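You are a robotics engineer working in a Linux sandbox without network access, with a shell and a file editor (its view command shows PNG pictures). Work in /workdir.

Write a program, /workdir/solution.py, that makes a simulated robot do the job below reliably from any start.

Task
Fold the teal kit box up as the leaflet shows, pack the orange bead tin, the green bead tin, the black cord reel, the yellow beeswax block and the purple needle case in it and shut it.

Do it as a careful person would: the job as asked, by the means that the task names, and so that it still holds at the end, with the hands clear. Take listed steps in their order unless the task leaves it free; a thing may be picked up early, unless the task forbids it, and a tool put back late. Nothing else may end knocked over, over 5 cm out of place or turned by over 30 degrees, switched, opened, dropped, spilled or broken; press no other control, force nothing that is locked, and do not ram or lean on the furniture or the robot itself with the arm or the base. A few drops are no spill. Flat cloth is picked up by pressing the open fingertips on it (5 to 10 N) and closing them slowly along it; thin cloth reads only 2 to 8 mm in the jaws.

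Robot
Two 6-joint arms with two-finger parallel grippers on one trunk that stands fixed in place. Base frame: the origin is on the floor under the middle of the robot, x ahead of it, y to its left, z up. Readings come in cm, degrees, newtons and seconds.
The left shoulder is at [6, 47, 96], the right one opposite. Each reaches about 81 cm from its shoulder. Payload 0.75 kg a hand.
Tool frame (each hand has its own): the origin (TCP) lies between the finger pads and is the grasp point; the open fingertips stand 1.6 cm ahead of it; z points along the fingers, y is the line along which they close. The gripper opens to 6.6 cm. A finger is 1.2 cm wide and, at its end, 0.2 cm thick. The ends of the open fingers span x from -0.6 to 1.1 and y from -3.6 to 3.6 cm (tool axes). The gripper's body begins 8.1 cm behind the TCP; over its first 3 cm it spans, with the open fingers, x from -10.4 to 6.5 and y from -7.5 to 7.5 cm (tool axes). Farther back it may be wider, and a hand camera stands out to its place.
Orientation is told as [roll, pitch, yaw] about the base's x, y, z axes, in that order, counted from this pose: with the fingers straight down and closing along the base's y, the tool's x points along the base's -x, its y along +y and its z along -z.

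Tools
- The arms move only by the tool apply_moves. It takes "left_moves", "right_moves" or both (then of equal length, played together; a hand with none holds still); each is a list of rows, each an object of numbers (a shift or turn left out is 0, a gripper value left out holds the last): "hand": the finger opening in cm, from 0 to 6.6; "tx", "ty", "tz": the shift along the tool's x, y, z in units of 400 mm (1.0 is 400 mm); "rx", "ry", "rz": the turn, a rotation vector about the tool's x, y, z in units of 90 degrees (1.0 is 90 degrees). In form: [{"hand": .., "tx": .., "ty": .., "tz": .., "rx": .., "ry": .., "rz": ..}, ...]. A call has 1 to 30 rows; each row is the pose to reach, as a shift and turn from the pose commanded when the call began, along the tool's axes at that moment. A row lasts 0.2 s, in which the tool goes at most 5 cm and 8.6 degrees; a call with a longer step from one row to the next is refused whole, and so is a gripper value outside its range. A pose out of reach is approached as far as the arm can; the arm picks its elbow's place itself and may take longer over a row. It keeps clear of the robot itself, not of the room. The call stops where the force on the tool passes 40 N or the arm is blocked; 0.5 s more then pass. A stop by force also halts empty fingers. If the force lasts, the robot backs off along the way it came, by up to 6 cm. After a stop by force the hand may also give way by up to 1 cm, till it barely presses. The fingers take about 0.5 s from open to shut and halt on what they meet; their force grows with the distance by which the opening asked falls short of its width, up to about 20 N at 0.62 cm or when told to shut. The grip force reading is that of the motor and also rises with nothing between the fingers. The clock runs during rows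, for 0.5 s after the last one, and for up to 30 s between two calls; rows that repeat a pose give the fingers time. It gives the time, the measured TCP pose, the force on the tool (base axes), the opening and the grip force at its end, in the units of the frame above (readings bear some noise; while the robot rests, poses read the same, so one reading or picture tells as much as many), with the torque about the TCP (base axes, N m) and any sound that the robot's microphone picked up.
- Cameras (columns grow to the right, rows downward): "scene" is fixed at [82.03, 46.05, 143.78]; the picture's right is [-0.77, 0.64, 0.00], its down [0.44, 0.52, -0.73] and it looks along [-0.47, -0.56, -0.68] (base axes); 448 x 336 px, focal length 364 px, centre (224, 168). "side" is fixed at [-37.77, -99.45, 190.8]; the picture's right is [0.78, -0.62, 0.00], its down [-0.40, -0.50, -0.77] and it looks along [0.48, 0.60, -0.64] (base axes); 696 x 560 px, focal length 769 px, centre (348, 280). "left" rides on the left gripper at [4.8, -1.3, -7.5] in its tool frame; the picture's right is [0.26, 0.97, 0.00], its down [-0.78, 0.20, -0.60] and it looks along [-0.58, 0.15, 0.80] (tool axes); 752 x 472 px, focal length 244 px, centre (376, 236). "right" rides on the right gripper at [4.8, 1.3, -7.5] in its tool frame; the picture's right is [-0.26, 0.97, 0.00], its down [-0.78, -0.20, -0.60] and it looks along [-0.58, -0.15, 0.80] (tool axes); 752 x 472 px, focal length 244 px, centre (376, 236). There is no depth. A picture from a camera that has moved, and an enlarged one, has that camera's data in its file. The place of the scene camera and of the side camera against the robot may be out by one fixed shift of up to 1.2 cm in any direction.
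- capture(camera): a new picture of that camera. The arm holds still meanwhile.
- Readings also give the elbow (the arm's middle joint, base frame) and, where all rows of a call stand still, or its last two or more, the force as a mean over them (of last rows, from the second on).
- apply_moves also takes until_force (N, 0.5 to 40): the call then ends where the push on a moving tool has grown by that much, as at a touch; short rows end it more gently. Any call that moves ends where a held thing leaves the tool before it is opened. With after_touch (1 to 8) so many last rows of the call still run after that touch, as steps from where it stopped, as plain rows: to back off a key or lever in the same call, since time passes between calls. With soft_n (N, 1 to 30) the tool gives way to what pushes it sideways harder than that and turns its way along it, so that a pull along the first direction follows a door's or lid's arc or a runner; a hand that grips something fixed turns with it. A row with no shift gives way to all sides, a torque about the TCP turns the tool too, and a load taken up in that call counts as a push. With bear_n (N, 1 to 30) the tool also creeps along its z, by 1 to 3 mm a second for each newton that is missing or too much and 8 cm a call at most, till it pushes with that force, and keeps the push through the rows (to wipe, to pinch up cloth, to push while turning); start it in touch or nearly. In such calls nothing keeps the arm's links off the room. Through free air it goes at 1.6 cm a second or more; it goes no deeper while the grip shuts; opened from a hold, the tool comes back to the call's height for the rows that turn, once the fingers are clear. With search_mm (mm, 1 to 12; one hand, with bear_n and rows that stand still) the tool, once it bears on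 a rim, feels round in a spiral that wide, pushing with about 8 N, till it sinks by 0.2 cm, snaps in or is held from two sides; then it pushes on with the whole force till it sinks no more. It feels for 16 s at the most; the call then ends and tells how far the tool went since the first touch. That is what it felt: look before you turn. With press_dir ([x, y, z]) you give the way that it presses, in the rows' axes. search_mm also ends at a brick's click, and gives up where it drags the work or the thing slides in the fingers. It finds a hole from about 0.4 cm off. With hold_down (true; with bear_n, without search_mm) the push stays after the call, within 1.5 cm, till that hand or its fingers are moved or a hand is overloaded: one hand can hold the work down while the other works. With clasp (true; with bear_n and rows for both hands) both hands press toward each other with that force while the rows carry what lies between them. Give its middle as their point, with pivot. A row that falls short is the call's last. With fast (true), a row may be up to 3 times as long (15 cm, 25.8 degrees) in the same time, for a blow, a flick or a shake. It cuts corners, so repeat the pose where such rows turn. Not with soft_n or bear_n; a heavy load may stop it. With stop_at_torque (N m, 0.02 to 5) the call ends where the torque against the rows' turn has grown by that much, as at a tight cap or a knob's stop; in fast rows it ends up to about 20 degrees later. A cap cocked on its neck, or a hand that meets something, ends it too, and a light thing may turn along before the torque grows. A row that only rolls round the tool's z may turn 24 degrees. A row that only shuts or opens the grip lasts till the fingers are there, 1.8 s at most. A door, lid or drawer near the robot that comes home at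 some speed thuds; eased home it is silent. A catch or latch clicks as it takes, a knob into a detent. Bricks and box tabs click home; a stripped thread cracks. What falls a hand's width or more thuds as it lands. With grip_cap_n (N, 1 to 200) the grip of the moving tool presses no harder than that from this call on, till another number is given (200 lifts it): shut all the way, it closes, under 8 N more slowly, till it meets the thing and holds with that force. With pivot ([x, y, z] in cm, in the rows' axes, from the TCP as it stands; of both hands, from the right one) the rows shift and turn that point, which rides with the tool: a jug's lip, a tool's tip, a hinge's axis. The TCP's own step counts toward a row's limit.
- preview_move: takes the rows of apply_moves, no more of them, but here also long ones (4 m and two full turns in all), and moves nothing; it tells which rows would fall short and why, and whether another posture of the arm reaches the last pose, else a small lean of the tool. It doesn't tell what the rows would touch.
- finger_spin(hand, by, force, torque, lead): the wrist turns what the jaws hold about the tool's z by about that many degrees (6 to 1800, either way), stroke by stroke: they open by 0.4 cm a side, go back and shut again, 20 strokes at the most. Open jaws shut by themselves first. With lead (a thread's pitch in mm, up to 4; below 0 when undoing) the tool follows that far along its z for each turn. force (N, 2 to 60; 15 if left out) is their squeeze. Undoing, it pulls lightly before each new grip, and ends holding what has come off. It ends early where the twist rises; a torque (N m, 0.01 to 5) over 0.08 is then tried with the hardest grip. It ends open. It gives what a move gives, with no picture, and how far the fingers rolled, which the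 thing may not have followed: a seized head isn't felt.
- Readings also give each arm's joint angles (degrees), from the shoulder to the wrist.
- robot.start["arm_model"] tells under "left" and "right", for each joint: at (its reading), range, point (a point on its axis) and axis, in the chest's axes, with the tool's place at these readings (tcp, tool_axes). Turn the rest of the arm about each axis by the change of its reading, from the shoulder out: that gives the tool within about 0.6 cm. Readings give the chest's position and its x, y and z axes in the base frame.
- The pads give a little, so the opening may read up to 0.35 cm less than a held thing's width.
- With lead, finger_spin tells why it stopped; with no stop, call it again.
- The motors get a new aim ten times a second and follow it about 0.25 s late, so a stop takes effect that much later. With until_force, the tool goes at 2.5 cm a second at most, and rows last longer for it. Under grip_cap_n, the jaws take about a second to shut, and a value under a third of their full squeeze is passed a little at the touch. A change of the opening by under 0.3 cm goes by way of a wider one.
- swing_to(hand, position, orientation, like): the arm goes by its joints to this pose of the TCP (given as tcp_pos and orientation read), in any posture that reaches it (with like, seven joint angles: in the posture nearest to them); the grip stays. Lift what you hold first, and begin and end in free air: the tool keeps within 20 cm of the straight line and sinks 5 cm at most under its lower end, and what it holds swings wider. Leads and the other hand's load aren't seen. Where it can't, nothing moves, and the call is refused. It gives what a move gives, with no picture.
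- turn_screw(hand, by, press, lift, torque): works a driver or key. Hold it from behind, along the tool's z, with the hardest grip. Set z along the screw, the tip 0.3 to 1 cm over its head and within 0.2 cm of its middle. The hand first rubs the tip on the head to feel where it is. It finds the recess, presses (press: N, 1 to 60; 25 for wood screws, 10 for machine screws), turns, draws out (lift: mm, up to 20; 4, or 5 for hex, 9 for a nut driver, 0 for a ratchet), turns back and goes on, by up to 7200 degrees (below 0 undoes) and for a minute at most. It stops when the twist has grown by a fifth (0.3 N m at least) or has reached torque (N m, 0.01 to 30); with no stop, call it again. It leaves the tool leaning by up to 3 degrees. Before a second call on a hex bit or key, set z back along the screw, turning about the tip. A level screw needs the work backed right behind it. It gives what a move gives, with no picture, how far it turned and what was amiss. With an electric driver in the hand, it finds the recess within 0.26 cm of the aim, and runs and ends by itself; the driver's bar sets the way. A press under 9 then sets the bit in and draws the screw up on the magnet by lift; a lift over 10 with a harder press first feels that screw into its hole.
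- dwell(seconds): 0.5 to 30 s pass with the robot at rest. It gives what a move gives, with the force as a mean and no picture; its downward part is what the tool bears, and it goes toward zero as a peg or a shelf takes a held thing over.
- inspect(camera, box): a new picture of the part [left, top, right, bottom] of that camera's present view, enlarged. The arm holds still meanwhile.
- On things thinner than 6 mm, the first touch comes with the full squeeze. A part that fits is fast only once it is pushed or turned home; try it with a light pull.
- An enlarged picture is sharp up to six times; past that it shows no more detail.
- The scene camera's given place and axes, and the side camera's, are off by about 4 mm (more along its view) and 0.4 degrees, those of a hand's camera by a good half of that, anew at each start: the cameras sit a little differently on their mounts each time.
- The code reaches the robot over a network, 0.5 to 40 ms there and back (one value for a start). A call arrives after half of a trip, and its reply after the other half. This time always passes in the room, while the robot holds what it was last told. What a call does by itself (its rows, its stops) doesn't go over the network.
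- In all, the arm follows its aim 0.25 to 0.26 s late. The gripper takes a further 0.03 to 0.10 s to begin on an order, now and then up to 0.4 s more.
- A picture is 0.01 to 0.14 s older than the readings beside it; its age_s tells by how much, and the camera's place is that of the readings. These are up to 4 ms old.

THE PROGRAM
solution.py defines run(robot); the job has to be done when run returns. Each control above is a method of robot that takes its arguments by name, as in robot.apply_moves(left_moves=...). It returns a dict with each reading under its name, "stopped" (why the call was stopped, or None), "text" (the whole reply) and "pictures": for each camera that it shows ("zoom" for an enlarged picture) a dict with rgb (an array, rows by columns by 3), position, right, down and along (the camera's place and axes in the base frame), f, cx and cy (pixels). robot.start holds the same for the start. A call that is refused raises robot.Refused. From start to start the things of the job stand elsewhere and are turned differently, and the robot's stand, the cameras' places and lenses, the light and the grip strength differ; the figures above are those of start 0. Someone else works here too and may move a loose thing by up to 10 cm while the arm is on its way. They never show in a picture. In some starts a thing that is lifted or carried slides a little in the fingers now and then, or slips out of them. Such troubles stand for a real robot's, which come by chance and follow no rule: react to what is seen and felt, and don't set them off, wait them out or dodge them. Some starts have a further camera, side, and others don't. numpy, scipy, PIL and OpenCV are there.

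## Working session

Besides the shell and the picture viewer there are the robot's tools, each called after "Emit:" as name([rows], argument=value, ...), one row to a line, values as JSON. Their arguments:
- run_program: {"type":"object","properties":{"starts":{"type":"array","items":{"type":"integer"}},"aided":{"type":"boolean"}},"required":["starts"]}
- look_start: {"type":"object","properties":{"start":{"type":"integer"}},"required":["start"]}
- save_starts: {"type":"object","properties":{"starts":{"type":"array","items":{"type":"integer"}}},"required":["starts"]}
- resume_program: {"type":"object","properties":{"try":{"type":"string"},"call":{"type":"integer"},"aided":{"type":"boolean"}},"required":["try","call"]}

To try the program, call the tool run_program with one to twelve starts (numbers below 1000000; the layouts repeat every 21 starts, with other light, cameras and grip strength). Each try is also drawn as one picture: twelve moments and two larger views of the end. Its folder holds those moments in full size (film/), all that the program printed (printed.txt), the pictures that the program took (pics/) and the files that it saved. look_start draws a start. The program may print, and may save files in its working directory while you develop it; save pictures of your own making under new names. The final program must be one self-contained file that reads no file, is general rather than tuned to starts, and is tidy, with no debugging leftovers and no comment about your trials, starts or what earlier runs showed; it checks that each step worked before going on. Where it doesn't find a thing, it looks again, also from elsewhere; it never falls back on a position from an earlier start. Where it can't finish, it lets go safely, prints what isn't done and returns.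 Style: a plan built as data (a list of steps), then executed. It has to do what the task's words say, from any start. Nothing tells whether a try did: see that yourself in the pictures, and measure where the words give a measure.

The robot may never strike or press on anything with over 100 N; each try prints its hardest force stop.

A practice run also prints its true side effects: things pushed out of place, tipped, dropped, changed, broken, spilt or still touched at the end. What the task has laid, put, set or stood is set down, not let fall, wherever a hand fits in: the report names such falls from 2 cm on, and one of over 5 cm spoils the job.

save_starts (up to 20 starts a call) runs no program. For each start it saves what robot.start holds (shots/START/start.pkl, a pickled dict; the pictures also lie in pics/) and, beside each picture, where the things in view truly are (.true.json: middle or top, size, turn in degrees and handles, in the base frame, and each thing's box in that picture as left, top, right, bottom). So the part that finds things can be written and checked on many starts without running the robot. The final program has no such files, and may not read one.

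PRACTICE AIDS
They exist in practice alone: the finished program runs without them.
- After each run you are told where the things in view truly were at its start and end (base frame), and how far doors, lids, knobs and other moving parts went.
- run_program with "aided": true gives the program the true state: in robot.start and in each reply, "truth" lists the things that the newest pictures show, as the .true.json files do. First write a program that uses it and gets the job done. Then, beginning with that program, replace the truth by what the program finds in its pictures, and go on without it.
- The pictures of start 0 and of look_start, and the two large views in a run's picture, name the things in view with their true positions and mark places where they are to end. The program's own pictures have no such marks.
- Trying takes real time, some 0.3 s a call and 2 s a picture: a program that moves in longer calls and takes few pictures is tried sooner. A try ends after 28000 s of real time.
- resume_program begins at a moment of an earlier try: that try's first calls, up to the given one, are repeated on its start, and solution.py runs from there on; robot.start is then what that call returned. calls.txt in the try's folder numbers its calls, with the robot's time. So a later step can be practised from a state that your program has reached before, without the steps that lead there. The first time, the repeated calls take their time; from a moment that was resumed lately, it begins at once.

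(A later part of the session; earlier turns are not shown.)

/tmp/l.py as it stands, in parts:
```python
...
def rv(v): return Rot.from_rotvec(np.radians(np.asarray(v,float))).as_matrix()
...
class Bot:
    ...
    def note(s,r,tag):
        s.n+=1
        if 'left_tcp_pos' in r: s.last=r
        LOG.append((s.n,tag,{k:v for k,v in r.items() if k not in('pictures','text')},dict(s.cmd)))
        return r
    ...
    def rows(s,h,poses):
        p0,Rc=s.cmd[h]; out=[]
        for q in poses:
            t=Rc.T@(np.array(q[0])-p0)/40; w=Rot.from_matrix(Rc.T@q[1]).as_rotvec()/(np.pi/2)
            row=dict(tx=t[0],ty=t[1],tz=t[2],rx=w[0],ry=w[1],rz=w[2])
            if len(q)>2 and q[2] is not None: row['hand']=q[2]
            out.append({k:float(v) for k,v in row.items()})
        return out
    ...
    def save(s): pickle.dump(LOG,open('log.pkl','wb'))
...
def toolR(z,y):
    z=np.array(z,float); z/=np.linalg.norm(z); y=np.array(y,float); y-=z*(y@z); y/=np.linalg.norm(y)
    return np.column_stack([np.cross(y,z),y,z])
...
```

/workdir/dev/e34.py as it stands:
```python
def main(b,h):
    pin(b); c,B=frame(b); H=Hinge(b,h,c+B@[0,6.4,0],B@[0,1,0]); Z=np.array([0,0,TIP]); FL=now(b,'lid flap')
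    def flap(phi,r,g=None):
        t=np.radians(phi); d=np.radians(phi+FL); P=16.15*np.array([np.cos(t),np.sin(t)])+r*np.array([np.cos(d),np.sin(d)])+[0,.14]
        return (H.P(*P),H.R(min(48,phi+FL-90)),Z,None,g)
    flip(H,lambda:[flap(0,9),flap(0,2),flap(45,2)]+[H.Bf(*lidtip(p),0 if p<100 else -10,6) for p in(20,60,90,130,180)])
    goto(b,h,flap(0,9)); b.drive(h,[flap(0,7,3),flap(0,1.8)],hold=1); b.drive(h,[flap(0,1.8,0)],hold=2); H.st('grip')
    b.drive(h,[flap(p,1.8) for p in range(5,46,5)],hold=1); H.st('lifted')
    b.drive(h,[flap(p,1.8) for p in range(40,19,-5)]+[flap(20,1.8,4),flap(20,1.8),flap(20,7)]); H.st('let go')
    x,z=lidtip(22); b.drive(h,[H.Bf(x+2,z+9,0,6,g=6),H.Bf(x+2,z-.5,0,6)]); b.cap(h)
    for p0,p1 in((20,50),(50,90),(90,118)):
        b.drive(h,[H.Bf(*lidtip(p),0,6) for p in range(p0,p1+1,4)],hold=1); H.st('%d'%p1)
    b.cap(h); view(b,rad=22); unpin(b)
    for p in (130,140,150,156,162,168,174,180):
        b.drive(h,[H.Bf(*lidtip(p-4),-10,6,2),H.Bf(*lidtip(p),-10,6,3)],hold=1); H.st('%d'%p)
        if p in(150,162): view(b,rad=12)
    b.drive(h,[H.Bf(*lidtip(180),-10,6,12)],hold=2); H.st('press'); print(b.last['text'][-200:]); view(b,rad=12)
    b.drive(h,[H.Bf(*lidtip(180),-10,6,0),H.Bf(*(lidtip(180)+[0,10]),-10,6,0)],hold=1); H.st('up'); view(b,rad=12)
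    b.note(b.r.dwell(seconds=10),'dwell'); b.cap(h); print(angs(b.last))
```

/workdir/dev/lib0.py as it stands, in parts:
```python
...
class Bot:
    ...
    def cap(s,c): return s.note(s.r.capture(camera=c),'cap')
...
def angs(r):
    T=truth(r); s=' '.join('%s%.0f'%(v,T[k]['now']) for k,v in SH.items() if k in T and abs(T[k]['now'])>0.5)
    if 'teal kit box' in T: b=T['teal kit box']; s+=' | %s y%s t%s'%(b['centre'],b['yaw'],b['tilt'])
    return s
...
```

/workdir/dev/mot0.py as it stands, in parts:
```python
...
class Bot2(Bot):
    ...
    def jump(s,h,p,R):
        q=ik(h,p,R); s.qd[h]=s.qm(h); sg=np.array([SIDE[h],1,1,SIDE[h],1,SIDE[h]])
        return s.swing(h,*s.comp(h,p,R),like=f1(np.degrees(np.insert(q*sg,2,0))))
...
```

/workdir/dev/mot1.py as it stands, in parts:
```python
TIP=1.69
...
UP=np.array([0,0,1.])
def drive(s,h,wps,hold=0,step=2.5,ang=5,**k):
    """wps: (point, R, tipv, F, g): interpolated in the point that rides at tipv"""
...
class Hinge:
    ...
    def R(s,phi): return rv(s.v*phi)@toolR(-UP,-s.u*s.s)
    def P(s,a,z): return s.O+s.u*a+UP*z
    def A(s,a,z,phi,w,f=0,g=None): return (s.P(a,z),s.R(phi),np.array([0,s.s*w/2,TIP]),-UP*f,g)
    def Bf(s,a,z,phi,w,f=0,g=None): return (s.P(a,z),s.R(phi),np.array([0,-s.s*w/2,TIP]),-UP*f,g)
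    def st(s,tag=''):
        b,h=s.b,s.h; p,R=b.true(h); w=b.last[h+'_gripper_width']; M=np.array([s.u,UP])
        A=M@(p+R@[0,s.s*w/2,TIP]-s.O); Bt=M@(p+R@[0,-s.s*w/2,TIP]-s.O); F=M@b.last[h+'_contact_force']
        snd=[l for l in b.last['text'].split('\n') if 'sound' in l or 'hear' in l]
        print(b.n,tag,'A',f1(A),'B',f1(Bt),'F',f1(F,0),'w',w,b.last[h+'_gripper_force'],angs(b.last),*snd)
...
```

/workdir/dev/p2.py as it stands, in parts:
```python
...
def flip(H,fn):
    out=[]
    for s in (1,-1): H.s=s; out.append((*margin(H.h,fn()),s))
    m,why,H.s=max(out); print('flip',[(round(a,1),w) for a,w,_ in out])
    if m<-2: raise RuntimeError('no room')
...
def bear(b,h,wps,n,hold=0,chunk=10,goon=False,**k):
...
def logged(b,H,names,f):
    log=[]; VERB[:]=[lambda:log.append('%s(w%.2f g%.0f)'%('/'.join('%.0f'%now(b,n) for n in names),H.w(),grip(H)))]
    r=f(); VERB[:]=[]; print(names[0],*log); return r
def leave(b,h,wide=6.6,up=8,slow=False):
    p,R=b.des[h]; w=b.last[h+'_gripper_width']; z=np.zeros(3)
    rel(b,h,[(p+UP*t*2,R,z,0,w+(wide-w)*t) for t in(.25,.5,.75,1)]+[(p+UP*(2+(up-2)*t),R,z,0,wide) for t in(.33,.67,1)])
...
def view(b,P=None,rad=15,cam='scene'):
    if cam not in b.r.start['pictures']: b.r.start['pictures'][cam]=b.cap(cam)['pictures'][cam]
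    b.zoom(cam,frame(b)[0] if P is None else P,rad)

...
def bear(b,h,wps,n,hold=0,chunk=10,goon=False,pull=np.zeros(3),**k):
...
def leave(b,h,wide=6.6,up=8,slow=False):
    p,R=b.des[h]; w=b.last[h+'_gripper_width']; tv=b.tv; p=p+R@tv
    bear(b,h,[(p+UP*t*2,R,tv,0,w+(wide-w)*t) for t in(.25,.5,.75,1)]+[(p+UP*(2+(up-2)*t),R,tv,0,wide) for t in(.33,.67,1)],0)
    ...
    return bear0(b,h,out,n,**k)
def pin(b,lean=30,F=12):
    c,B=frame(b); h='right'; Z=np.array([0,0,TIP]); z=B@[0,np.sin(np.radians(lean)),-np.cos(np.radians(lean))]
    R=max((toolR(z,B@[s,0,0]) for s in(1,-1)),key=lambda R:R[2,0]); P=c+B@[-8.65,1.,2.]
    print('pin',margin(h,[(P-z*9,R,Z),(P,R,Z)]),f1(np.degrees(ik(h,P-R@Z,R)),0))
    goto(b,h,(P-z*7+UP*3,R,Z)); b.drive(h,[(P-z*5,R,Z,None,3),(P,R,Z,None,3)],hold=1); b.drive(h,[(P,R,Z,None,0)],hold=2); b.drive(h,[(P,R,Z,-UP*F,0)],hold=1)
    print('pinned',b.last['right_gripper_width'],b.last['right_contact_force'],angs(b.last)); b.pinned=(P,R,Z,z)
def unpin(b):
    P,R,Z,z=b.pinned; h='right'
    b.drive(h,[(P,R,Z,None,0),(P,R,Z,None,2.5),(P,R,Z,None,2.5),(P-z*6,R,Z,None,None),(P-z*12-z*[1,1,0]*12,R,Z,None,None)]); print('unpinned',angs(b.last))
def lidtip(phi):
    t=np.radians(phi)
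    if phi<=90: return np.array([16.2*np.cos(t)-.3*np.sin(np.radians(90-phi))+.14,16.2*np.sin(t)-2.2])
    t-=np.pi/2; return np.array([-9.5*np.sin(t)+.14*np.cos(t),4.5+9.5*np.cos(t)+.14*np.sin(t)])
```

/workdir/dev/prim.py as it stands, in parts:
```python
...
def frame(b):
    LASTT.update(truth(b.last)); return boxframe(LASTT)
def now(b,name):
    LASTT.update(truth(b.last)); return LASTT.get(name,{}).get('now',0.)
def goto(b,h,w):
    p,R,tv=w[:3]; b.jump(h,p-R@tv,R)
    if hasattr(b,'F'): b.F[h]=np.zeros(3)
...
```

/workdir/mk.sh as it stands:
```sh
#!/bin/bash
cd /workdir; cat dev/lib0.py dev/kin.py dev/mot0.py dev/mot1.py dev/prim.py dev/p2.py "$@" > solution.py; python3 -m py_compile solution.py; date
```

Emit:
resume_program(try="047_start9", call=596, aided=true)

```text
start 9: the program ran to its end; ended at 1148 s after 37 calls; force stops 0; side effects: none; picture: runs/048_start9/film.png
truly, at the start (base frame, cm): teal kit box middle [37.9, 7.4, 74.1], turned -82.0 degrees; orange bead tin middle [39.0, -19.6, 75.0], turned 92.0 degrees; teal kit box inside top [38.1, 7.4, 74.3], turned -82.0 degrees; green bead tin middle [28.4, -14.0, 75.0], turned 93.0 degrees; black cord reel middle [47.0, -20.6, 75.1], turned -157.0 degrees; yellow beeswax block middle [52.5, -11.2, 74.9], turned -32.0 degrees; purple needle case middle [38.1, -11.8, 74.8], turned -72.0 degrees; teal kit box front wall middle [29.4, 6.2, 74.1], turned to -0.0 degrees (shut 90.0, open 0.0); teal kit box wall top middle [27.0, 5.8, 74.1], turned to -0.0 degrees (shut 90.0, open 0.0); teal kit box right side middle [39.4, -3.4, 74.1], turned to 0.0 degrees (shut 90.0, open 0.0); teal kit box inner wall middle [24.5, 5.5, 74.1], turned to 0.0 degrees (shut 90.0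, open 0.0); teal kit box right front ear middle [30.7, -4.5, 74.1], turned to -0.0 degrees (shut 90.0, open 0.0); teal kit box back wall middle [46.4, 8.5, 74.1], turned to -0.0 degrees (shut 90.0, open 0.0); teal kit box left side middle [36.4, 18.1, 74.1], turned to 0.0 degrees (shut 90.0, open 0.0); teal kit box left front ear middle [27.7, 16.8, 74.1], turned to -0.0 degrees (shut 90.0, open 0.0); teal kit box right back ear middle [47.8, -2.2, 74.1], turned to 0.0 degrees (shut 90.0, open 0.0)
truly, at the end (base frame, cm): teal kit box middle [41.7, 9.0, 74.2], turned 17.0 degrees; orange bead tin middle [39.0, -19.6, 75.0], turned 92.0 degrees; teal kit box inside top [41.7, 9.2, 74.3], turned 17.0 degrees; green bead tin middle [28.4, -14.0, 75.0], turned 93.0 degrees; black cord reel middle [47.0, -20.6, 75.1], turned -157.0 degrees; yellow beeswax block middle [52.5, -11.2, 74.9], turned -32.0 degrees; purple needle case middle [37.1, -14.1, 74.8], turned -39.0 degrees; teal kit box wall top middle [43.5, 3.2, 78.5], turned to 81.1 degrees (shut 90.0, open 0.0); teal kit box inner wall middle [43.4, 3.5, 76.4], turned to 97.8 degrees (shut 90.0, open 0.0); teal kit box front wall middle [43.6, 2.8, 76.3], turned to 89.4 degrees (shut 90.0, open 0.0); teal kit box left side middle [33.4, 6.5, 76.3], turned to 89.8 degrees (shut 90.0, open 0.0); teal kit box right side middle [50.0, 11.5, 76.3], turned to 88.5 degrees (shut 90.0, open 0.0); teal kit box left back ear middle [33.7, 13.6, 76.3], turned to 74.7 degrees (shut 90.0, open 0.0); teal kit box right back ear middle [45.8, 17.4, 76.3], turned to 71.4 degrees (shut 90.0, open 0.0); teal kit box back wall middle [39.2, 17.2, 74.2], turned to -0.0 degrees (shut 90.0, open 0.0); teal kit box lid middle [36.9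, 24.7, 75.8], turned to 16.0 degrees (shut 90.0, open 0.0)
truly, parts that move: teal kit box front wall turns from 90 (shut) to 0 (open) degrees: -0 at the start, -0 to 89.4 on the way, 89.4 at the end; teal kit box wall top turns from 90 (shut) to 0 (open) degrees: -0 at the start, -0 to 81.1 on the way, 81.1 at the end; teal kit box right side turns from 90 (shut) to 0 (open) degrees: 0 at the start, 0 to 88.8 on the way, 88.5 at the end; teal kit box inner wall turns from 90 (shut) to 0 (open) degrees: 0 at the start, 0 to 97.8 on the way, 97.8 at the end; teal kit box right front ear turns from 90 (shut) to 0 (open) degrees: -0 at the start, -0 to 89.9 on the way, 89.8 at the end; teal kit box back wall turns from 90 (shut) to 0 (open) degrees: -0 at the start, -0.2 to 0.5 on the way, -0 at the end; teal kit box left side turns from 90 (shut) to 0 (open) degrees: 0 at the start, 0 to 89.8 on the way, 89.8 at the end; teal kit box left front ear turns from 90 (shut) to 0 (open) degrees: -0 at the start, -0 to -0 on the way, -0 at the end
5.69, 1.73] B [15.86, 1.78] F [-0.0, 2.0] w 0.18 33.1 LS89 LB74 FW89 WT81 IW98 LW88 RW102 FL102 | [41.7, 9.1, 74.1] y17.0 t0
11 lifted A [9.6, 12.05] B [9.72, 12.18] F [8.0, -2.0] w 0.18 33.0 LS89 LB75 FW89 WT81 IW98 LID42 LW88 RW102 FL81 | [41.7, 9.0, 74.2] y17.0 t1
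12 let go A [9.6, 10.52] B [12.98, 12.65] F [0.0, -3.0] w 3.99 0.1 LS90 LB75 FW89 WT81 IW98 LID14 RW102 FL95 | [41.7, 9.1, 74.1] y17.0 t0
15 50 A [4.78, 9.91] B [10.75, 9.89] F [4.0, -2.0] w 5.97 0.1 LS90 LB75 FW89 WT81 IW98 LID16 LW88 RW102 FL103 | [41.7, 9.0, 74.1] y17.0 t0
16 90 A [-5.85, 13.89] B [0.12, 13.89] F [9.0, 0.0] w 5.97 0.1 LS90 RS88 LB75 RB71 FW89 WT81 IW98 LW88 | [41.7, 9.0, 74.1] y17.0 t0
17 118 A [-10.34, 12.96] B [-4.37, 12.98] F [10.0, 1.0] w 5.97 0.0 LS90 RS88 LB75 RB71 FW89 WT81 IW98 LW88 | [41.7, 9.0, 74.1] y17.0 t0
unpinned LS90 RS88 RF90 LB75 RB71 FW89 WT81 IW98 | [41.7, 9.0, 74.2] y17.0 t0
22 130 A [-11.35, 11.26] B [-5.44, 10.41] F [0.0, -1.0] w 5.97 0.0 LS90 RS88 RF90 LB75 RB71 FW89 WT81 IW98 | [41.7, 9.0, 74.2] y17.0 t0
23 140 A [-12.41, 10.43] B [-6.51, 9.56] F [10.0, 0.0] w 5.97 0.1 LS90 RS88 RF90 LB75 RB71 FW89 WT81 IW98 | [41.7, 9.0, 74.2] y17.0 t0
24 150 A [-13.44, 9.19] B [-7.54, 8.3] F [10.0, 1.0] w 5.97 0.2 LS90 RS88 RF90 LB75 RB71 FW89 WT81 IW98 | [41.7, 9.0, 74.2] y17.0 t0
26 156 A [-13.84, 8.27] B [-7.94, 7.4] F [9.0, 1.0] w 5.97 0.0 LS90 RS88 RF90 LB75 RB71 FW89 WT81 IW98 | [41.7, 9.0, 74.2] y17.0 t0
27 162 A [-14.21, 7.43] B [-8.31, 6.56] F [9.0, 1.0] w 5.97 0.0 LS90 RS88 RF90 LB75 RB71 FW89 WT81 IW98 | [41.7, 9.0, 74.2] y17.0 t0
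29 168 A [-14.49, 6.44] B [-8.59, 5.57] F [10.0, 2.0] w 5.97 0.1 LS90 RS88 RF90 LB75 RB71 FW89 WT81 IW98 | [41.7, 9.0, 74.2] y17.0 t0
30 174 A [-14.8, 5.66] B [-8.89, 4.77] F [7.0, 3.0] w 5.97 0.1 LS90 RS88 RF90 LB75 RB71 FW89 WT81 IW98 | [41.7, 9.0, 74.2] y17.0 t0
31 180 A [-14.97, 4.79] B [-9.07, 3.86] F [1.0, 3.0] w 5.97 0.0 LS90 RS88 RF90 LB75 RB71 FW89 WT81 IW98 | [41.7, 9.0, 74.2] y17.0 t0
32 press A [-14.17, 2.66] B [-8.25, 1.92] F [-0.0, 2.0] w 5.97 0.0 LS90 RS88 RF90 LB75 RB71 FW89 WT81 IW98 | [41.7, 9.0, 74.2] y17.0 t0
eft joints allow a turn about the tool's z of: [60.0, -290.0]
chest position: [-0.01, -0.01, 96.01]
chest axes: [[1.0, 0.0, 0.0], [0.0, 1.0, 0.0], [0.0, 0.0, 1.0]]
stops so far: 2, the hardest at 47 N
34 up A [-15.42, 15.77] B [-9.54, 14.73] F [1.0, -4.0] w 5.97 0.0 LS90 RS88 RF90 LB75 RB71 FW89 WT81 IW98 | [41.7, 9.0, 74.2] y17.0 t0
LS90 RS88 RF90 LB75 RB71 FW89 WT81 IW98 | [41.7, 9.0, 74.2] y17.0 t0
```

```bash
cd /workdir && python3 - <<'E'
s=open('dev/e34.py').read()
s=s.replace("d=np.radians(phi+FL);","d=np.radians(min(138,phi+FL));")
s=s.replace("return (H.P(*P),H.R(min(48,phi+FL-90)),Z,None,g)","return (H.P(*P),H.R(min(48,phi+FL-90)),Z,(H.u*np.cos(t)+UP*np.sin(t))*F,g)")
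s=s.replace("def flap(phi,r,g=None):","def flap(phi,r,g=None,F=0):")
s=s.replace("b.drive(h,[flap(p,1.8) for p in range(5,46,5)],hold=1); H.st('lifted')","b.drive(h,[flap(p,1.8,F=6) for p in range(0,26,5)],hold=1); b.cap('side'); H.st('half'); b.drive(h,[flap(p,1.8,F=6) for p in range(30,51,5)],hold=1); b.cap('side'); H.st('lifted')")
s=s.replace("H.st('let go')","b.cap('side'); H.st('let go')")
s=s.replace("H.st('%d'%p1)","b.cap('side'); H.st('%d'%p1)").replace("H.st('%d'%p)\n","b.cap('side'); H.st('%d'%p)\n").replace("H.st('up')","b.cap('side'); H.st('up')")
open('dev/e34.py','w').write(s)
E
sed -i "s/s=' '.join('%s%.0f'%(v,T\[k\]\['now'\]) for k,v in SH.items() if k in T and abs(T\[k\]\['now'\])>0.5)/s=' '.join('%s%.0f'%(v,T[k]['now']) for k,v in SH.items() if k in T and abs(T[k]['now'])>0.5 and v not in MUTE)/" dev/lib0.py; echo "MUTE=[]" >> dev/lib0.py; echo "MUTE[:]='LS RS LF RF FW WT IW'.split()" >> dev/e34.py; ./mk.sh dev/e34.py
```

```text
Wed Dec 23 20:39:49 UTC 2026
```

Emit:
resume_program(try="047_start9", call=596, aided=true)

```text
start 9: the program ran to its end; ended at 1150 s after 53 calls; force stops 0; side effects: none; picture: runs/049_start9/film.png
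truly, at the start (base frame, cm): teal kit box middle [37.9, 7.4, 74.1], turned -82.0 degrees; orange bead tin middle [39.0, -19.6, 75.0], turned 92.0 degrees; teal kit box inside top [38.1, 7.4, 74.3], turned -82.0 degrees; green bead tin middle [28.4, -14.0, 75.0], turned 93.0 degrees; black cord reel middle [47.0, -20.6, 75.1], turned -157.0 degrees; yellow beeswax block middle [52.5, -11.2, 74.9], turned -32.0 degrees; purple needle case middle [38.1, -11.8, 74.8], turned -72.0 degrees; teal kit box front wall middle [29.4, 6.2, 74.1], turned to -0.0 degrees (shut 90.0, open 0.0); teal kit box wall top middle [27.0, 5.8, 74.1], turned to -0.0 degrees (shut 90.0, open 0.0); teal kit box right side middle [39.4, -3.4, 74.1], turned to 0.0 degrees (shut 90.0, open 0.0); teal kit box inner wall middle [24.5, 5.5, 74.1], turned to 0.0 degrees (shut 90.0, open 0.0); teal kit box right front ear middle [30.7, -4.5, 74.1], turned to -0.0 degrees (shut 90.0, open 0.0); teal kit box back wall middle [46.4, 8.5, 74.1], turned to -0.0 degrees (shut 90.0, open 0.0); teal kit box left side middle [36.4, 18.1, 74.1], turned to 0.0 degrees (shut 90.0, open 0.0); teal kit box left front ear middle [27.7, 16.8, 74.1], turned to -0.0 degrees (shut 90.0, open 0.0); teal kit box right back ear middle [47.8, -2.2, 74.1], turned to 0.0 degrees (shut 90.0, open 0.0)
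truly, at the end (base frame, cm): teal kit box middle [41.8, 9.2, 74.1], turned 17.0 degrees; orange bead tin middle [39.0, -19.6, 75.0], turned 92.0 degrees; teal kit box inside top [41.7, 9.3, 74.3], turned 17.0 degrees; green bead tin middle [28.4, -14.0, 75.0], turned 93.0 degrees; black cord reel middle [47.0, -20.6, 75.1], turned -157.0 degrees; yellow beeswax block middle [52.5, -11.2, 74.9], turned -32.0 degrees; purple needle case middle [37.1, -14.1, 74.8], turned -39.0 degrees; teal kit box wall top middle [43.5, 3.3, 78.5], turned to 81.1 degrees (shut 90.0, open 0.0); teal kit box inner wall middle [43.4, 3.7, 76.4], turned to 97.8 degrees (shut 90.0, open 0.0); teal kit box front wall middle [43.6, 3.0, 76.3], turned to 89.4 degrees (shut 90.0, open 0.0); teal kit box left side middle [33.4, 6.7, 76.3], turned to 89.2 degrees (shut 90.0, open 0.0); teal kit box right side middle [50.1, 11.6, 76.3], turned to 88.5 degrees (shut 90.0, open 0.0); teal kit box left back ear middle [33.8, 13.8, 76.3], turned to 75.3 degrees (shut 90.0, open 0.0); teal kit box right back ear middle [45.9, 17.5, 76.3], turned to 72.5 degrees (shut 90.0, open 0.0); teal kit box back wall middle [39.3, 17.4, 74.2], turned to 0.2 degrees (shut 90.0, open 0.0); teal kit box lid middle [37.2, 24.6, 76.7], turned to 25.2 degrees (shut 90.0, open 0.0)
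truly, parts that move: teal kit box front wall turns from 90 (shut) to 0 (open) degrees: -0 at the start, -0 to 89.4 on the way, 89.4 at the end; teal kit box wall top turns from 90 (shut) to 0 (open) degrees: -0 at the start, -0 to 81.1 on the way, 81.1 at the end; teal kit box right side turns from 90 (shut) to 0 (open) degrees: 0 at the start, 0 to 88.5 on the way, 88.5 at the end; teal kit box inner wall turns from 90 (shut) to 0 (open) degrees: 0 at the start, 0 to 97.8 on the way, 97.8 at the end; teal kit box right front ear turns from 90 (shut) to 0 (open) degrees: -0 at the start, -0 to 89.9 on the way, 89.9 at the end; teal kit box back wall turns from 90 (shut) to 0 (open) degrees: -0 at the start, -0 to 0.9 on the way, 0.2 at the end; teal kit box left side turns from 90 (shut) to 0 (open) degrees: 0 at the start, 0 to 89.4 on the way, 89.2 at the end; teal kit box left front ear turns from 90 (shut) to 0 (open) degrees: -0 at the start, -0 to 89.5 on the way, 89.5 at the end
pin (np.float64(2.951659844910537), 'joint') [55.0, 52.0, 68.0, 33.0, 46.0, 108.0]
pinned 0.18 [3.6, 2.0, 20.7] LB74 LW88 FL103 | [41.8, 9.1, 74.1] y17.0 t0
flip [(np.float64(2.8), 'joint'), (np.float64(2.8), 'joint')]
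10 grip A [15.66, 1.71] B [15.83, 1.75] F [0.0, 2.0] w 0.18 32.6 LB74 LW88 RW102 FL102 | [41.8, 9.1, 74.1] y18.0 t0
12 half A [13.47, 8.53] B [13.61, 8.64] F [2.0, -2.0] w 0.18 33.0 LB74 LID17 LW88 RW102 FL95 | [41.8, 9.3, 74.2] y18.0 t1
14 lifted A [8.67, 14.06] B [8.81, 14.21] F [7.0, -10.0] w 0.21 32.7 LB75 LID44 LW88 RW102 FL72 | [41.9, 9.4, 74.8] y17.0 t4
16 let go A [9.66, 10.55] B [13.01, 12.71] F [0.0, -4.0] w 3.99 0.2 LB75 LID16 RW102 FL96 | [41.8, 9.3, 74.2] y17.0 t0
20 50 A [5.12, 9.99] B [11.15, 10.0] F [7.0, 0.0] w 6.03 0.9 LB75 LID44 LW88 RW102 FL96 | [41.8, 9.2, 74.1] y16.0 t0
22 90 A [-5.83, 13.97] B [0.14, 13.97] F [10.0, 1.0] w 5.97 0.0 LB75 RB72 LW88 | [41.8, 9.2, 74.1] y16.0 t0
24 118 A [-10.35, 12.97] B [-4.38, 12.97] F [10.0, -1.0] w 5.97 0.0 LB75 RB72 LW88 | [41.8, 9.2, 74.1] y17.0 t0
unpinned LB75 RB72 | [41.8, 9.2, 74.1] y17.0 t0
30 130 A [-11.38, 11.25] B [-5.47, 10.38] F [-3.0, 0.0] w 5.97 0.1 LB75 RB72 | [41.8, 9.2, 74.1] y17.0 t0
32 140 A [-12.38, 10.57] B [-6.47, 9.69] F [9.0, 0.0] w 5.97 0.0 LB75 RB72 | [41.8, 9.2, 74.1] y17.0 t0
34 150 A [-13.4, 9.18] B [-7.5, 8.29] F [10.0, 1.0] w 5.97 0.2 LB75 RB72 | [41.8, 9.2, 74.1] y17.0 t0
37 156 A [-13.87, 8.36] B [-7.97, 7.48] F [10.0, 1.0] w 5.97 0.1 LB75 RB72 | [41.8, 9.2, 74.1] y17.0 t0
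39 162 A [-14.24, 7.37] B [-8.33, 6.49] F [10.0, 1.0] w 5.97 0.0 LB75 RB72 | [41.8, 9.2, 74.1] y17.0 t0
42 168 A [-14.6, 6.58] B [-8.7, 5.67] F [7.0, 1.0] w 5.97 0.0 LB75 RB72 | [41.8, 9.2, 74.1] y17.0 t0
44 174 A [-14.83, 5.7] B [-8.93, 4.79] F [6.0, 2.0] w 5.97 0.1 LB75 RB72 | [41.8, 9.2, 74.1] y17.0 t0
46 180 A [-15.01, 4.84] B [-9.12, 3.9] F [1.0, 2.0] w 5.97 0.0 LB75 RB72 | [41.8, 9.2, 74.1] y17.0 t0
47 press A [-14.28, 2.77] B [-8.36, 2.03] F [-2.0, 2.0] w 5.97 0.0 LB75 RB72 | [41.8, 9.2, 74.1] y17.0 t0
eft joints allow a turn about the tool's z of: [60.0, -290.0]
chest position: [-0.01, -0.01, 96.01]
chest axes: [[1.0, 0.0, 0.0], [0.0, 1.0, 0.0], [0.0, 0.0, 1.0]]
stops so far: 2, the hardest at 47 N
50 up A [-15.44, 15.67] B [-9.56, 14.63] F [-0.0, -4.0] w 5.97 0.0 LB75 RB72 | [41.8, 9.2, 74.1] y17.0 t0
LB75 RB72 | [41.8, 9.2, 74.1] y17.0 t0
```

```bash
cd /workdir && ls runs/049_start9/pics/ | grep png | tr '\n' ' '; python3 - <<'E'
import glob
from PIL import Image
fs=sorted(glob.glob('runs/049_start9/pics/*side.png'))
print(fs[:5]); im=Image.open(fs[2]); print(im.size)
W=Image.new('RGB',(1400,560)); W.paste(im,(0,0)); W.paste(Image.open(fs[4]),(700,0)); W.save('pics/m.png')
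E
```

```text
675_left.png 676_side.png 677_scene.png 678_left.png 687_side.png 689_side.png 691_side.png 693_left.png 695_side.png 697_side.png 699_side.png 700_left.png 701_scene.png 702_zoom.png 705_side.png 707_side.png 709_side.png 710_zoom.png 712_side.png 714_side.png 715_zoom.png 717_side.png 719_side.png 721_side.png 723_zoom.png 725_side.png 726_zoom.png 728_left.png ['runs/049_start9/pics/676_side.png', 'runs/049_start9/pics/687_side.png', 'runs/049_start9/pics/689_side.png', 'runs/049_start9/pics/691_side.png', 'runs/049_start9/pics/695_side.png']
(696, 560)
```

View /workdir/pics/m.png

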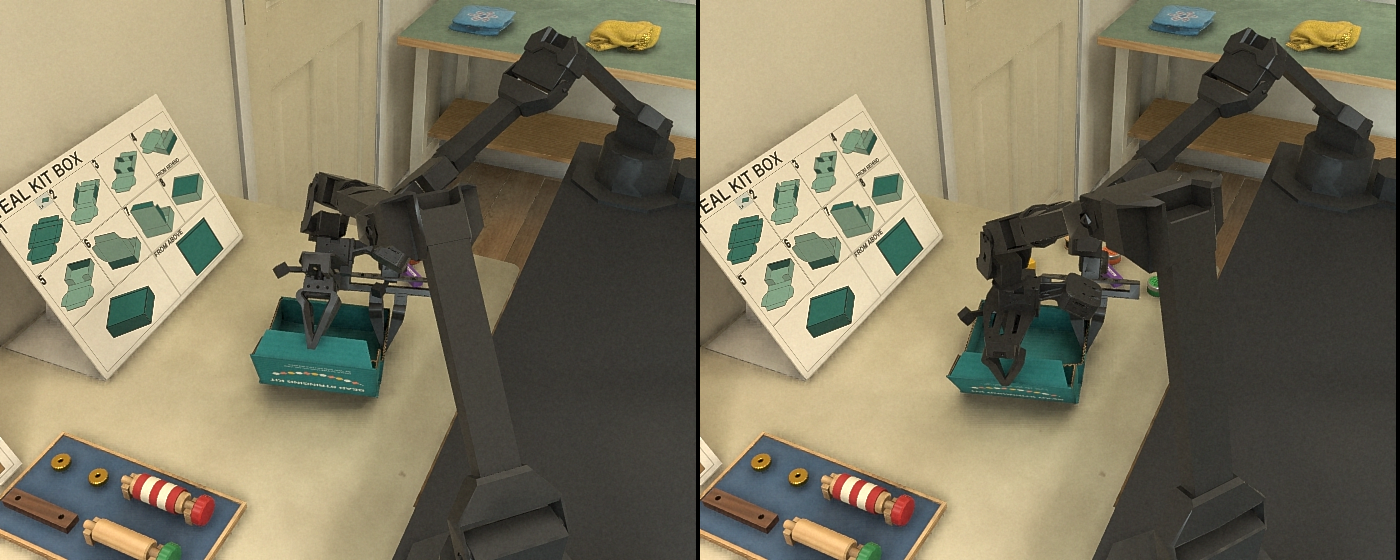

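```bash
cd /workdir && cat >> dev/p2.py <<'E'
def ear2(b,h,sx,sy,N=14,A=(1.7,-4.0),dwell=15):
    name=('left' if sx<0 else 'right')+(' front' if sy<0 else ' back')+' ear'
    c,B=frame(b); O=c+B@[sx*8.65,sy*6.1,0]; I=B@[-sx,0,0]; Fw=B@[0,sy,0]; A=np.array(A); PA=O+I*A[0]+Fw*A[1]
    path=np.array([(3.3,2.2),(3.7,.6),(3.7,-1),(3.2,-2.6),A+(.5,.25)])
    t=np.r_[0,np.cumsum(np.linalg.norm(np.diff(path,axis=0),axis=1))]; tt=np.linspace(0,t[-1],200); Bs=np.c_[np.interp(tt,t,path[:,0]),np.interp(tt,t,path[:,1])]-A
    ws=np.minimum(6.6,np.linalg.norm(Bs,axis=1)); an=np.unwrap(np.arctan2(Bs[:,1],Bs[:,0])); keep=[0]
    lean=np.interp(range(200),[0,199],[12,20]); phi=np.interp(range(200),[0,150,199],[10,8,-4])
    for i in range(200):
        if np.hypot(np.degrees(an[i]-an[keep[-1]]),lean[i]-lean[keep[-1]])>5 or abs(ws[i]-ws[keep[-1]])>.45 or i==199: keep.append(i)
    def pose(i,s,z=.3,g=None):
        u=I*np.cos(an[i])+Fw*np.sin(an[i]); lat=I*np.sin(an[i])-Fw*np.cos(an[i])
        R=rv(np.cross(u,UP)*phi[i])@rv(np.cross(UP,lat)*lean[i])@toolR(-UP,-u*s); return (PA+UP*(z+.6*abs(np.sin(np.radians(lean[i])))),R,np.array([0,s*ws[i]/2,TIP]),None,g)
    H=Hinge(b,h,O,I); flip(H,lambda:[pose(i,H.s) for i in keep]); s=H.s
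    goto(b,h,pose(0,s,8)); b.drive(h,[pose(0,s,6,6.6),pose(0,s,1.5),pose(0,s)],hold=1); bear(b,h,[pose(0,s)],N,hold=3); H.st('down')
    g=6.6; rows=[]
    for i in keep[1:]:
        if abs(ws[i]-g)>.3: g=ws[i]
        rows.append(pose(i,s,.3,g))
    logged(b,H,[name,name.split()[0]+' side'],lambda:bear(b,h,rows,N,hold=2,goon=True,chunk=6))
    if dwell: b.note(b.r.dwell(seconds=dwell),'dwell')
    bear(b,h,[pose(i,s,.3,ws[i]) for i in keep[::-1]],N,goon=True,chunk=30); leave(b,h); H.st('up'); b.cap(h)
E
sed -i 's/^    pin(b); c,B/    pin(b); c,B/' dev/e34.py
python3 - <<'E'
s=open('/workdir/dev/e34.py').read()
s=s.replace("def main(b,h):\n","def main(b,h):\n    if now(b,'left back ear')<80: ear2(b,h,1,1); ear2(b,h,-1,1); p,R=b.des[h]; b.jump(h,np.array([32,34,92.]),R)\n")
s=s.replace(",F=6)",",F=3)").replace("; print(b.last['text'][-200:])","")
open('/workdir/dev/e34.py','w').write(s)
E
./mk.sh dev/e34.py
```

```text
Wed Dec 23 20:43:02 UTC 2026
```

Emit:
resume_program(try="047_start9", call=596, aided=true)

```text
start 9: the program ran to its end; ended at 1214 s after 74 calls; force stops 0; side effects: none; picture: runs/050_start9/film.png
truly, at the start (base frame, cm): teal kit box middle [37.9, 7.4, 74.1], turned -82.0 degrees; orange bead tin middle [39.0, -19.6, 75.0], turned 92.0 degrees; teal kit box inside top [38.1, 7.4, 74.3], turned -82.0 degrees; green bead tin middle [28.4, -14.0, 75.0], turned 93.0 degrees; black cord reel middle [47.0, -20.6, 75.1], turned -157.0 degrees; yellow beeswax block middle [52.5, -11.2, 74.9], turned -32.0 degrees; purple needle case middle [38.1, -11.8, 74.8], turned -72.0 degrees; teal kit box front wall middle [29.4, 6.2, 74.1], turned to -0.0 degrees (shut 90.0, open 0.0); teal kit box wall top middle [27.0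, 5.8, 74.1], turned to -0.0 degrees (shut 90.0, open 0.0); teal kit box right side middle [39.4, -3.4, 74.1], turned to 0.0 degrees (shut 90.0, open 0.0); teal kit box inner wall middle [24.5, 5.5, 74.1], turned to 0.0 degrees (shut 90.0, open 0.0); teal kit box right front ear middle [30.7, -4.5, 74.1], turned to -0.0 degrees (shut 90.0, open 0.0); teal kit box back wall middle [46.4, 8.5, 74.1], turned to -0.0 degrees (shut 90.0, open 0.0); teal kit box left side middle [36.4, 18.1, 74.1], turned to 0.0 degrees (shut 90.0, open 0.0); teal kit box left front ear middle [27.7, 16.8, 74.1], turned to -0.0 degrees (shut 90.0, open 0.0); teal kit box right back ear middle [47.8, -2.2, 74.1], turned to 0.0 degrees (shut 90.0, open 0.0)
truly, at the end (base frame, cm): teal kit box middle [41.2, -14.2, 75.4], turned -2.0 degrees; orange bead tin middle [38.9, -22.3, 75.0], turned 97.0 degrees; teal kit box inside top [41.2, -14.0, 75.5], turned -2.0 degrees; green bead tin middle [28.4, -14.0, 75.0], turned 93.0 degrees; black cord reel middle [47.0, -20.7, 75.1], turned -156.0 degrees; yellow beeswax block middle [52.6, -11.3, 74.9], turned -30.0 degrees; purple needle case middle [36.9, -19.4, 74.8], turned -2.0 degrees; teal kit box lid flap middle [42.1, 5.3, 82.9], turned to 97.1 degrees (shut 90.0, open 0.0); teal kit box left lid wing middle [33.4, 1.0, 80.2], turned to 80.4 degrees (shut 90.0, open 0.0); teal kit box lid middle [41.9, 1.2, 78.7], turned to 7.3 degrees (shut 90.0, open 0.0); teal kit box left back ear middle [35.3, -7.4, 76.3], turned to 84.5 degrees (shut 90.0, open 0.0); teal kit box right lid wing middle [49.7, 0.3, 80.1], turned to 102.2 degrees (shut 90.0, open 0.0); teal kit box back wall middle [41.6, -6.0, 75.0], turned to 33.3 degrees (shut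 90.0, open 0.0); teal kit box left side middle [32.6, -13.4, 77.5], turned to 89.8 degrees (shut 90.0, open 0.0); teal kit box right back ear middle [47.8, -7.9, 76.3], turned to 85.0 degrees (shut 90.0, open 0.0); teal kit box wall top middle [41.0, -19.4, 80.9], turned to 81.2 degrees (shut 90.0, open 0.0)
truly, parts that move: teal kit box front wall turns from 90 (shut) to 0 (open) degrees: -0 at the start, -0 to 89.4 on the way, 89.4 at the end; teal kit box wall top turns from 90 (shut) to 0 (open) degrees: -0 at the start, -0 to 81.2 on the way, 81.2 at the end; teal kit box right side turns from 90 (shut) to 0 (open) degrees: 0 at the start, 0 to 88.7 on the way, 88.6 at the end; teal kit box inner wall turns from 90 (shut) to 0 (open) degrees: 0 at the start, 0 to 97.8 on the way, 97.7 at the end; teal kit box right front ear turns from 90 (shut) to 0 (open) degrees: -0 at the start, -0 to 89.9 on the way, 89.7 at the end; teal kit box back wall turns from 90 (shut) to 0 (open) degrees: -0 at the start, -0.1 to 90.6 on the way, 33.3 at the end; teal kit box left side turns from 90 (shut) to 0 (open) degrees: 0 at the start, 0 to 90 on the way, 89.8 at the end; teal kit box left front ear turns from 90 (shut) to 0 (open) degrees: -0 at the start, -0 to 89.9 on the way, 89.5 at the end
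pin (np.float64(2.844686670318989), 'joint') [56.0, 53.0, 66.0, 33.0, 46.0, 109.0]
pinned 0.18 [-0.5, -3.4, 21.4] LB84 RB85 LW88 | [41.3, 9.6, 74.1] y17.0 t0
flip [(np.float64(3.0), 'mat'), (np.float64(3.1), 'joint')]
31 grip A [15.67, 1.69] B [15.84, 1.73] F [0.0, 2.0] w 0.18 33.4 LB84 LW88 RW102 FL102 | [41.3, 9.6, 74.1] y17.0 t0
33 half A [13.49, 8.45] B [13.64, 8.56] F [4.0, -1.0] w 0.18 32.8 LB84 LID10 LW88 RW102 FL98 | [41.2, 9.7, 74.2] y17.0 t0
35 lifted A [8.56, 14.17] B [8.68, 14.3] F [6.0, -7.0] w 0.18 33.4 LB86 LID9 LW88 RW102 FL80 | [41.3, 9.7, 74.3] y17.0 t1
37 let go A [9.64, 10.59] B [13.0, 12.74] F [0.0, -4.0] w 3.99 0.1 LB84 RW102 FL100 | [41.3, 9.7, 74.1] y17.0 t0
41 50 A [4.99, 9.99] B [10.99, 9.98] F [5.0, -2.0] w 6.0 1.4 LB85 LID8 LW88 RW102 FL100 | [41.3, 9.5, 74.1] y16.0 t0
43 90 A [-5.69, 13.9] B [0.31, 13.91] F [9.0, 0.0] w 6.0 0.4 LB89 BW81 LID11 LW88 RW102 FL100 | [41.3, 9.5, 74.1] y16.0 t0
45 118 A [-10.27, 12.97] B [-4.27, 13.0] F [12.0, 1.0] w 6.0 0.6 LB90 BW91 LID25 LW81 RW102 FL97 | [41.3, 9.5, 74.1] y16.0 t0
unpinned BW53 LID10 LW80 RW102 FL97 | [41.1, -3.0, 74.2] y-1.0 t0
51 130 A [-11.47, 11.33] B [-5.54, 10.43] F [-5.0, -0.0] w 6.0 0.1 RB85 BW43 LID9 LW80 RW102 FL97 | [41.3, -6.3, 74.1] y0.0 t0
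53 140 A [-12.39, 10.54] B [-6.45, 9.65] F [8.0, 0.0] w 6.0 0.0 LB85 RB85 BW39 LID8 LW80 RW102 FL97 | [41.3, -8.0, 74.1] y-1.0 t0
55 150 A [-13.37, 9.31] B [-7.44, 8.41] F [10.0, 0.0] w 6.0 0.6 LB85 RB85 BW35 LID8 LW80 RW102 FL97 | [41.3, -10.1, 74.2] y-2.0 t1
58 156 A [-13.81, 8.38] B [-7.88, 7.48] F [11.0, 1.0] w 6.0 0.2 LB85 RB85 BW34 LID8 LW80 RW102 FL97 | [41.3, -11.3, 74.6] y-2.0 t4
60 162 A [-14.18, 7.52] B [-8.25, 6.61] F [8.0, 2.0] w 6.0 0.4 LB85 RB85 BW34 LID8 LW80 RW102 FL97 | [41.3, -12.1, 75.0] y-2.0 t8
63 168 A [-14.51, 6.48] B [-8.57, 5.59] F [10.0, 2.0] w 6.0 0.2 LB84 RB85 BW33 LID7 LW80 RW102 FL97 | [41.3, -13.0, 75.4] y-2.0 t11
65 174 A [-14.79, 5.75] B [-8.86, 4.83] F [6.0, 2.0] w 6.0 0.0 LB84 RB85 BW33 LID7 LW80 RW102 FL97 | [41.2, -13.5, 75.7] y-2.0 t14
67 180 A [-14.97, 4.95] B [-9.05, 3.99] F [1.0, 2.0] w 6.0 0.2 LB84 RB85 BW33 LID7 LW80 RW102 FL97 | [41.2, -14.0, 76.0] y-3.0 t17
68 press A [-14.29, 2.8] B [-8.33, 2.05] F [1.0, 2.0] w 6.0 0.2 LB84 RB85 BW33 LID7 LW80 RW102 FL97 | [41.2, -13.8, 76.7] y-2.0 t23
71 up A [-15.43, 15.71] B [-9.54, 14.7] F [-1.0, -4.0] w 5.97 0.1 LB84 RB85 BW33 LID7 LW80 RW102 FL97 | [41.2, -14.2, 75.4] y-2.0 t11
LB84 RB85 BW33 LID7 LW80 RW102 FL97 | [41.2, -14.2, 75.4] y-2.0 t11
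```

```bash
cd /workdir && sed -n '612,622p' runs/050_start9/calls.txt; python3 - <<'E'
s=open('/workdir/dev/p2.py').read()
s=s.replace("def pin(b,lean=30,F=12)","def pin(b,lean=22,F=12)").replace("P=c+B@[-8.65,1.,2.]","P=c+B@[-8.65,-2.7,2.4]").replace("(P,R,Z,None,2.5),(P,R,Z,None,2.5),(P-z*6,R,Z,None,None),(P-z*12-z*[1,1,0]*12,R,Z,None,None)","(P,R,Z,None,1.4),(P,R,Z,None,1.4),(P-z*4,R,Z,None,None),(P-z*5-z*[1,1,0]*30,R,Z,None,None)")
s=s.replace("def lidtip(phi):","def lidtip(phi,r=9.5):").replace("-9.5*np.sin(t)+.14*np.cos(t),4.5+9.5*","-r*np.sin(t)+.14*np.cos(t),4.5+r*")
open('/workdir/dev/p2.py','w').write(s)
s=open('/workdir/dev/e34.py').read()
s=s.replace("(90,118)):","(90,122)):").replace("    b.cap(h); view(b,rad=22); unpin(b)","    b.drive(h,[H.Bf(*lidtip(p,r),0,6) for p,r in((126,9.2),(130,8.9))],hold=1); b.cap('side'); H.st('130'); view(b,rad=22); unpin(b)")
s=s.replace("for p in (130,140,150,","for p in (140,150,").replace("H.Bf(*lidtip(p-4),-10,6,2),H.Bf(*lidtip(p),-10,6,3)","H.Bf(*lidtip(p-4,8.9),-10,6,2),H.Bf(*lidtip(p,8.9),-10,6,3)").replace("lidtip(180)","lidtip(180,8.9)")
open('/workdir/dev/e34.py','w').write(s)
E
./mk.sh dev/e34.py
```

```text
612 1129.2 s apply_moves
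613 1131.0 s apply_moves
614 1132.8 s apply_moves
615 1134.1 s apply_moves
616 1149.7 s dwell
617 1153.2 s apply_moves
618 1155.2 s apply_moves
619 1155.2 s capture
620 1156.7 s swing_to
621 1159.7 s swing_to
622 1161.5 s apply_moves
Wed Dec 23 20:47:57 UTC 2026
```

Emit:
resume_program(try="050_start9", call=620, aided=true)

```text
start 9: the program ran to its end; ended at 1213 s after 52 calls; force stops 0; side effects: none; picture: runs/051_start9/film.png
truly, at the start (base frame, cm): teal kit box middle [37.9, 7.4, 74.1], turned -82.0 degrees; orange bead tin middle [39.0, -19.6, 75.0], turned 92.0 degrees; teal kit box inside top [38.1, 7.4, 74.3], turned -82.0 degrees; green bead tin middle [28.4, -14.0, 75.0], turned 93.0 degrees; black cord reel middle [47.0, -20.6, 75.1], turned -157.0 degrees; yellow beeswax block middle [52.5, -11.2, 74.9], turned -32.0 degrees; purple needle case middle [38.1, -11.8, 74.8], turned -72.0 degrees; teal kit box front wall middle [29.4, 6.2, 74.1], turned to -0.0 degrees (shut 90.0, open 0.0); teal kit box wall top middle [27.0, 5.8, 74.1], turned to -0.0 degrees (shut 90.0, open 0.0); teal kit box right side middle [39.4, -3.4, 74.1], turned to 0.0 degrees (shut 90.0, open 0.0); teal kit box inner wall middle [24.5, 5.5, 74.1], turned to 0.0 degrees (shut 90.0, open 0.0); teal kit box right front ear middle [30.7, -4.5, 74.1], turned to -0.0 degrees (shut 90.0, open 0.0); teal kit box back wall middle [46.4, 8.5, 74.1], turned to -0.0 degrees (shut 90.0, open 0.0); teal kit box left side middle [36.4, 18.1, 74.1], turned to 0.0 degrees (shut 90.0, open 0.0); teal kit box left front ear middle [27.7, 16.8, 74.1], turned to -0.0 degrees (shut 90.0, open 0.0); teal kit box right back ear middle [47.8, -2.2, 74.1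], turned to 0.0 degrees (shut 90.0, open 0.0)
truly, at the end (base frame, cm): teal kit box middle [47.1, -7.1, 75.0], turned 16.0 degrees; orange bead tin middle [39.0, -19.6, 75.0], turned 92.0 degrees; teal kit box inside top [47.0, -6.9, 75.1], turned 16.0 degrees; green bead tin middle [28.4, -14.0, 75.0], turned 93.0 degrees; black cord reel middle [47.0, -20.6, 75.1], turned -157.0 degrees; yellow beeswax block middle [53.7, -14.4, 74.9], turned -25.0 degrees; purple needle case middle [37.1, -14.1, 74.8], turned -39.0 degrees; teal kit box left side middle [38.6, -9.2, 77.1], turned to 89.3 degrees (shut 90.0, open 0.0); teal kit box lid flap middle [42.7, 8.5, 86.3], turned to 103.0 degrees (shut 90.0, open 0.0); teal kit box left front ear middle [42.9, -14.3, 77.9], turned to 89.5 degrees (shut 90.0, open 0.0); teal kit box left back ear middle [39.3, -2.5, 76.3], turned to 85.1 degrees (shut 90.0, open 0.0); teal kit box lid middle [43.3, 6.2, 81.0], turned to 13.7 degrees (shut 90.0, open 0.0); teal kit box wall top middle [48.5, -12.4, 80.1], turned to 81.2 degrees (shut 90.0, open 0.0); teal kit box left lid wing middle [35.7, 3.0, 82.3], turned to 87.8 degrees (shut 90.0, open 0.0); teal kit box inner wall middle [48.5, -12.3, 78.0], turned to 97.7 degrees (shut 90.0, open 0.0); teal kit box front wall middle [48.7, -13.0, 77.9], turned to 89.4 degrees (shut 90.0, open 0.0)
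truly, parts that move: teal kit box front wall turns from 90 (shut) to 0 (open) degrees: -0 at the start, -0 to 89.4 on the way, 89.4 at the end; teal kit box wall top turns from 90 (shut) to 0 (open) degrees: -0 at the start, -0 to 81.2 on the way, 81.2 at the end; teal kit box right side turns from 90 (shut) to 0 (open) degrees: 0 at the start, 0 to 88.7 on the way, 88.6 at the end; teal kit box inner wall turns from 90 (shut) to 0 (open) degrees: 0 at the start, 0 to 97.8 on the way, 97.7 at the end; teal kit box right front ear turns from 90 (shut) to 0 (open) degrees: -0 at the start, -0 to -0 on the way, -0 at the end; teal kit box back wall turns from 90 (shut) to 0 (open) degrees: -0 at the start, -0 to 90.6 on the way, 38.4 at the end; teal kit box left side turns from 90 (shut) to 0 (open) degrees: 0 at the start, 0 to 89.7 on the way, 89.3 at the end; teal kit box left front ear turns from 90 (shut) to 0 (open) degrees: -0 at the start, -0 to 89.9 on the way, 89.5 at the end
pin (np.float64(3.461941310558669), 'joint') [55.0, 50.0, 69.0, 23.0, 50.0, 115.0]
pinned 0.18 [2.3, 3.4, 22.7] LB84 FL103 | [41.4, 9.7, 74.2] y18.0 t0
flip [(np.float64(2.9), 'mat'), (np.float64(3.0), 'joint')]
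10 grip A [15.63, 1.73] B [15.8, 1.77] F [-2.0, 3.0] w 0.18 33.1 LW88 RW102 FL102 | [41.4, 9.7, 74.2] y18.0 t0
12 half A [13.47, 8.48] B [13.62, 8.59] F [2.0, -2.0] w 0.18 32.6 LID10 LW88 RW102 FL98 | [41.4, 9.8, 74.2] y18.0 t0
14 lifted A [8.58, 14.19] B [8.7, 14.32] F [6.0, -6.0] w 0.18 32.9 LB86 LID9 LW88 RW102 FL80 | [41.4, 9.8, 74.3] y17.0 t1
16 let go A [9.66, 10.59] B [13.03, 12.72] F [-1.0, -2.0] w 3.99 0.0 LB84 LW88 RW102 FL101 | [41.4, 9.7, 74.2] y17.0 t0
20 50 A [4.92, 10.11] B [10.92, 10.09] F [6.0, -0.0] w 6.0 0.9 LB85 LID8 LW88 RW102 FL101 | [41.5, 9.6, 74.2] y17.0 t0
22 90 A [-5.69, 13.92] B [0.31, 13.93] F [9.0, 1.0] w 6.0 0.5 LB89 LID11 LW88 RW102 FL101 | [41.5, 9.6, 74.1] y17.0 t0
24 122 A [-10.81, 12.73] B [-4.81, 12.77] F [12.0, 2.0] w 6.0 0.9 LB90 BW91 LID29 LW88 RW102 FL112 | [41.5, 9.6, 74.1] y17.0 t0
26 130 A [-11.52, 12.07] B [-5.43, 12.06] F [7.0, 8.0] w 6.09 3.7 LB90 BW91 LID34 LW88 RW102 FL119 | [41.5, 9.6, 74.1] y17.0 t0
unpinned BW46 LID15 LW88 RW102 FL103 | [45.7, -4.1, 74.1] y18.0 t0
31 140 A [-12.29, 9.91] B [-6.39, 9.02] F [-5.0, 0.0] w 5.97 0.1 BW46 LID15 LW88 RW102 FL103 | [45.7, -4.1, 74.1] y18.0 t0
33 150 A [-12.85, 8.92] B [-6.95, 8.03] F [9.0, 1.0] w 5.97 0.0 LB86 BW46 LID15 LW88 RW102 FL103 | [45.7, -4.1, 74.1] y18.0 t0
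36 156 A [-13.25, 8.11] B [-7.31, 7.23] F [9.0, 2.0] w 6.0 0.5 LB86 BW46 LID15 LW88 RW102 FL103 | [45.8, -4.1, 74.1] y18.0 t0
38 162 A [-13.64, 7.29] B [-7.71, 6.39] F [10.0, 2.0] w 6.0 0.0 LB86 BW47 LID15 LW88 RW102 FL103 | [45.8, -4.1, 74.1] y18.0 t0
41 168 A [-13.97, 6.46] B [-8.04, 5.57] F [8.0, 2.0] w 6.0 0.2 LB86 BW47 LID15 LW88 RW102 FL103 | [45.8, -4.1, 74.1] y18.0 t0
43 174 A [-14.2, 5.71] B [-8.27, 4.78] F [8.0, 3.0] w 6.0 0.1 LB86 BW45 LID15 LW88 RW102 FL112 | [46.0, -4.8, 74.1] y18.0 t0
45 180 A [-14.28, 4.88] B [-8.39, 3.95] F [4.0, 3.0] w 5.97 0.1 LB85 BW40 LID15 LW88 RW102 FL117 | [46.5, -5.9, 74.2] y18.0 t0
46 press A [-13.72, 3.07] B [-7.77, 2.3] F [2.0, 4.0] w 6.0 1.2 LB85 BW38 LID16 LW88 RW102 FL123 | [46.8, -7.4, 75.2] y19.0 t9
49 up A [-14.85, 15.78] B [-8.97, 14.75] F [0.0, -5.0] w 5.97 0.1 LB85 LID14 LW88 RW102 FL103 | [47.1, -7.1, 75.0] y16.0 t7
LB85 LID14 LW88 RW102 FL103 | [47.1, -7.1, 75.0] y16.0 t7
```

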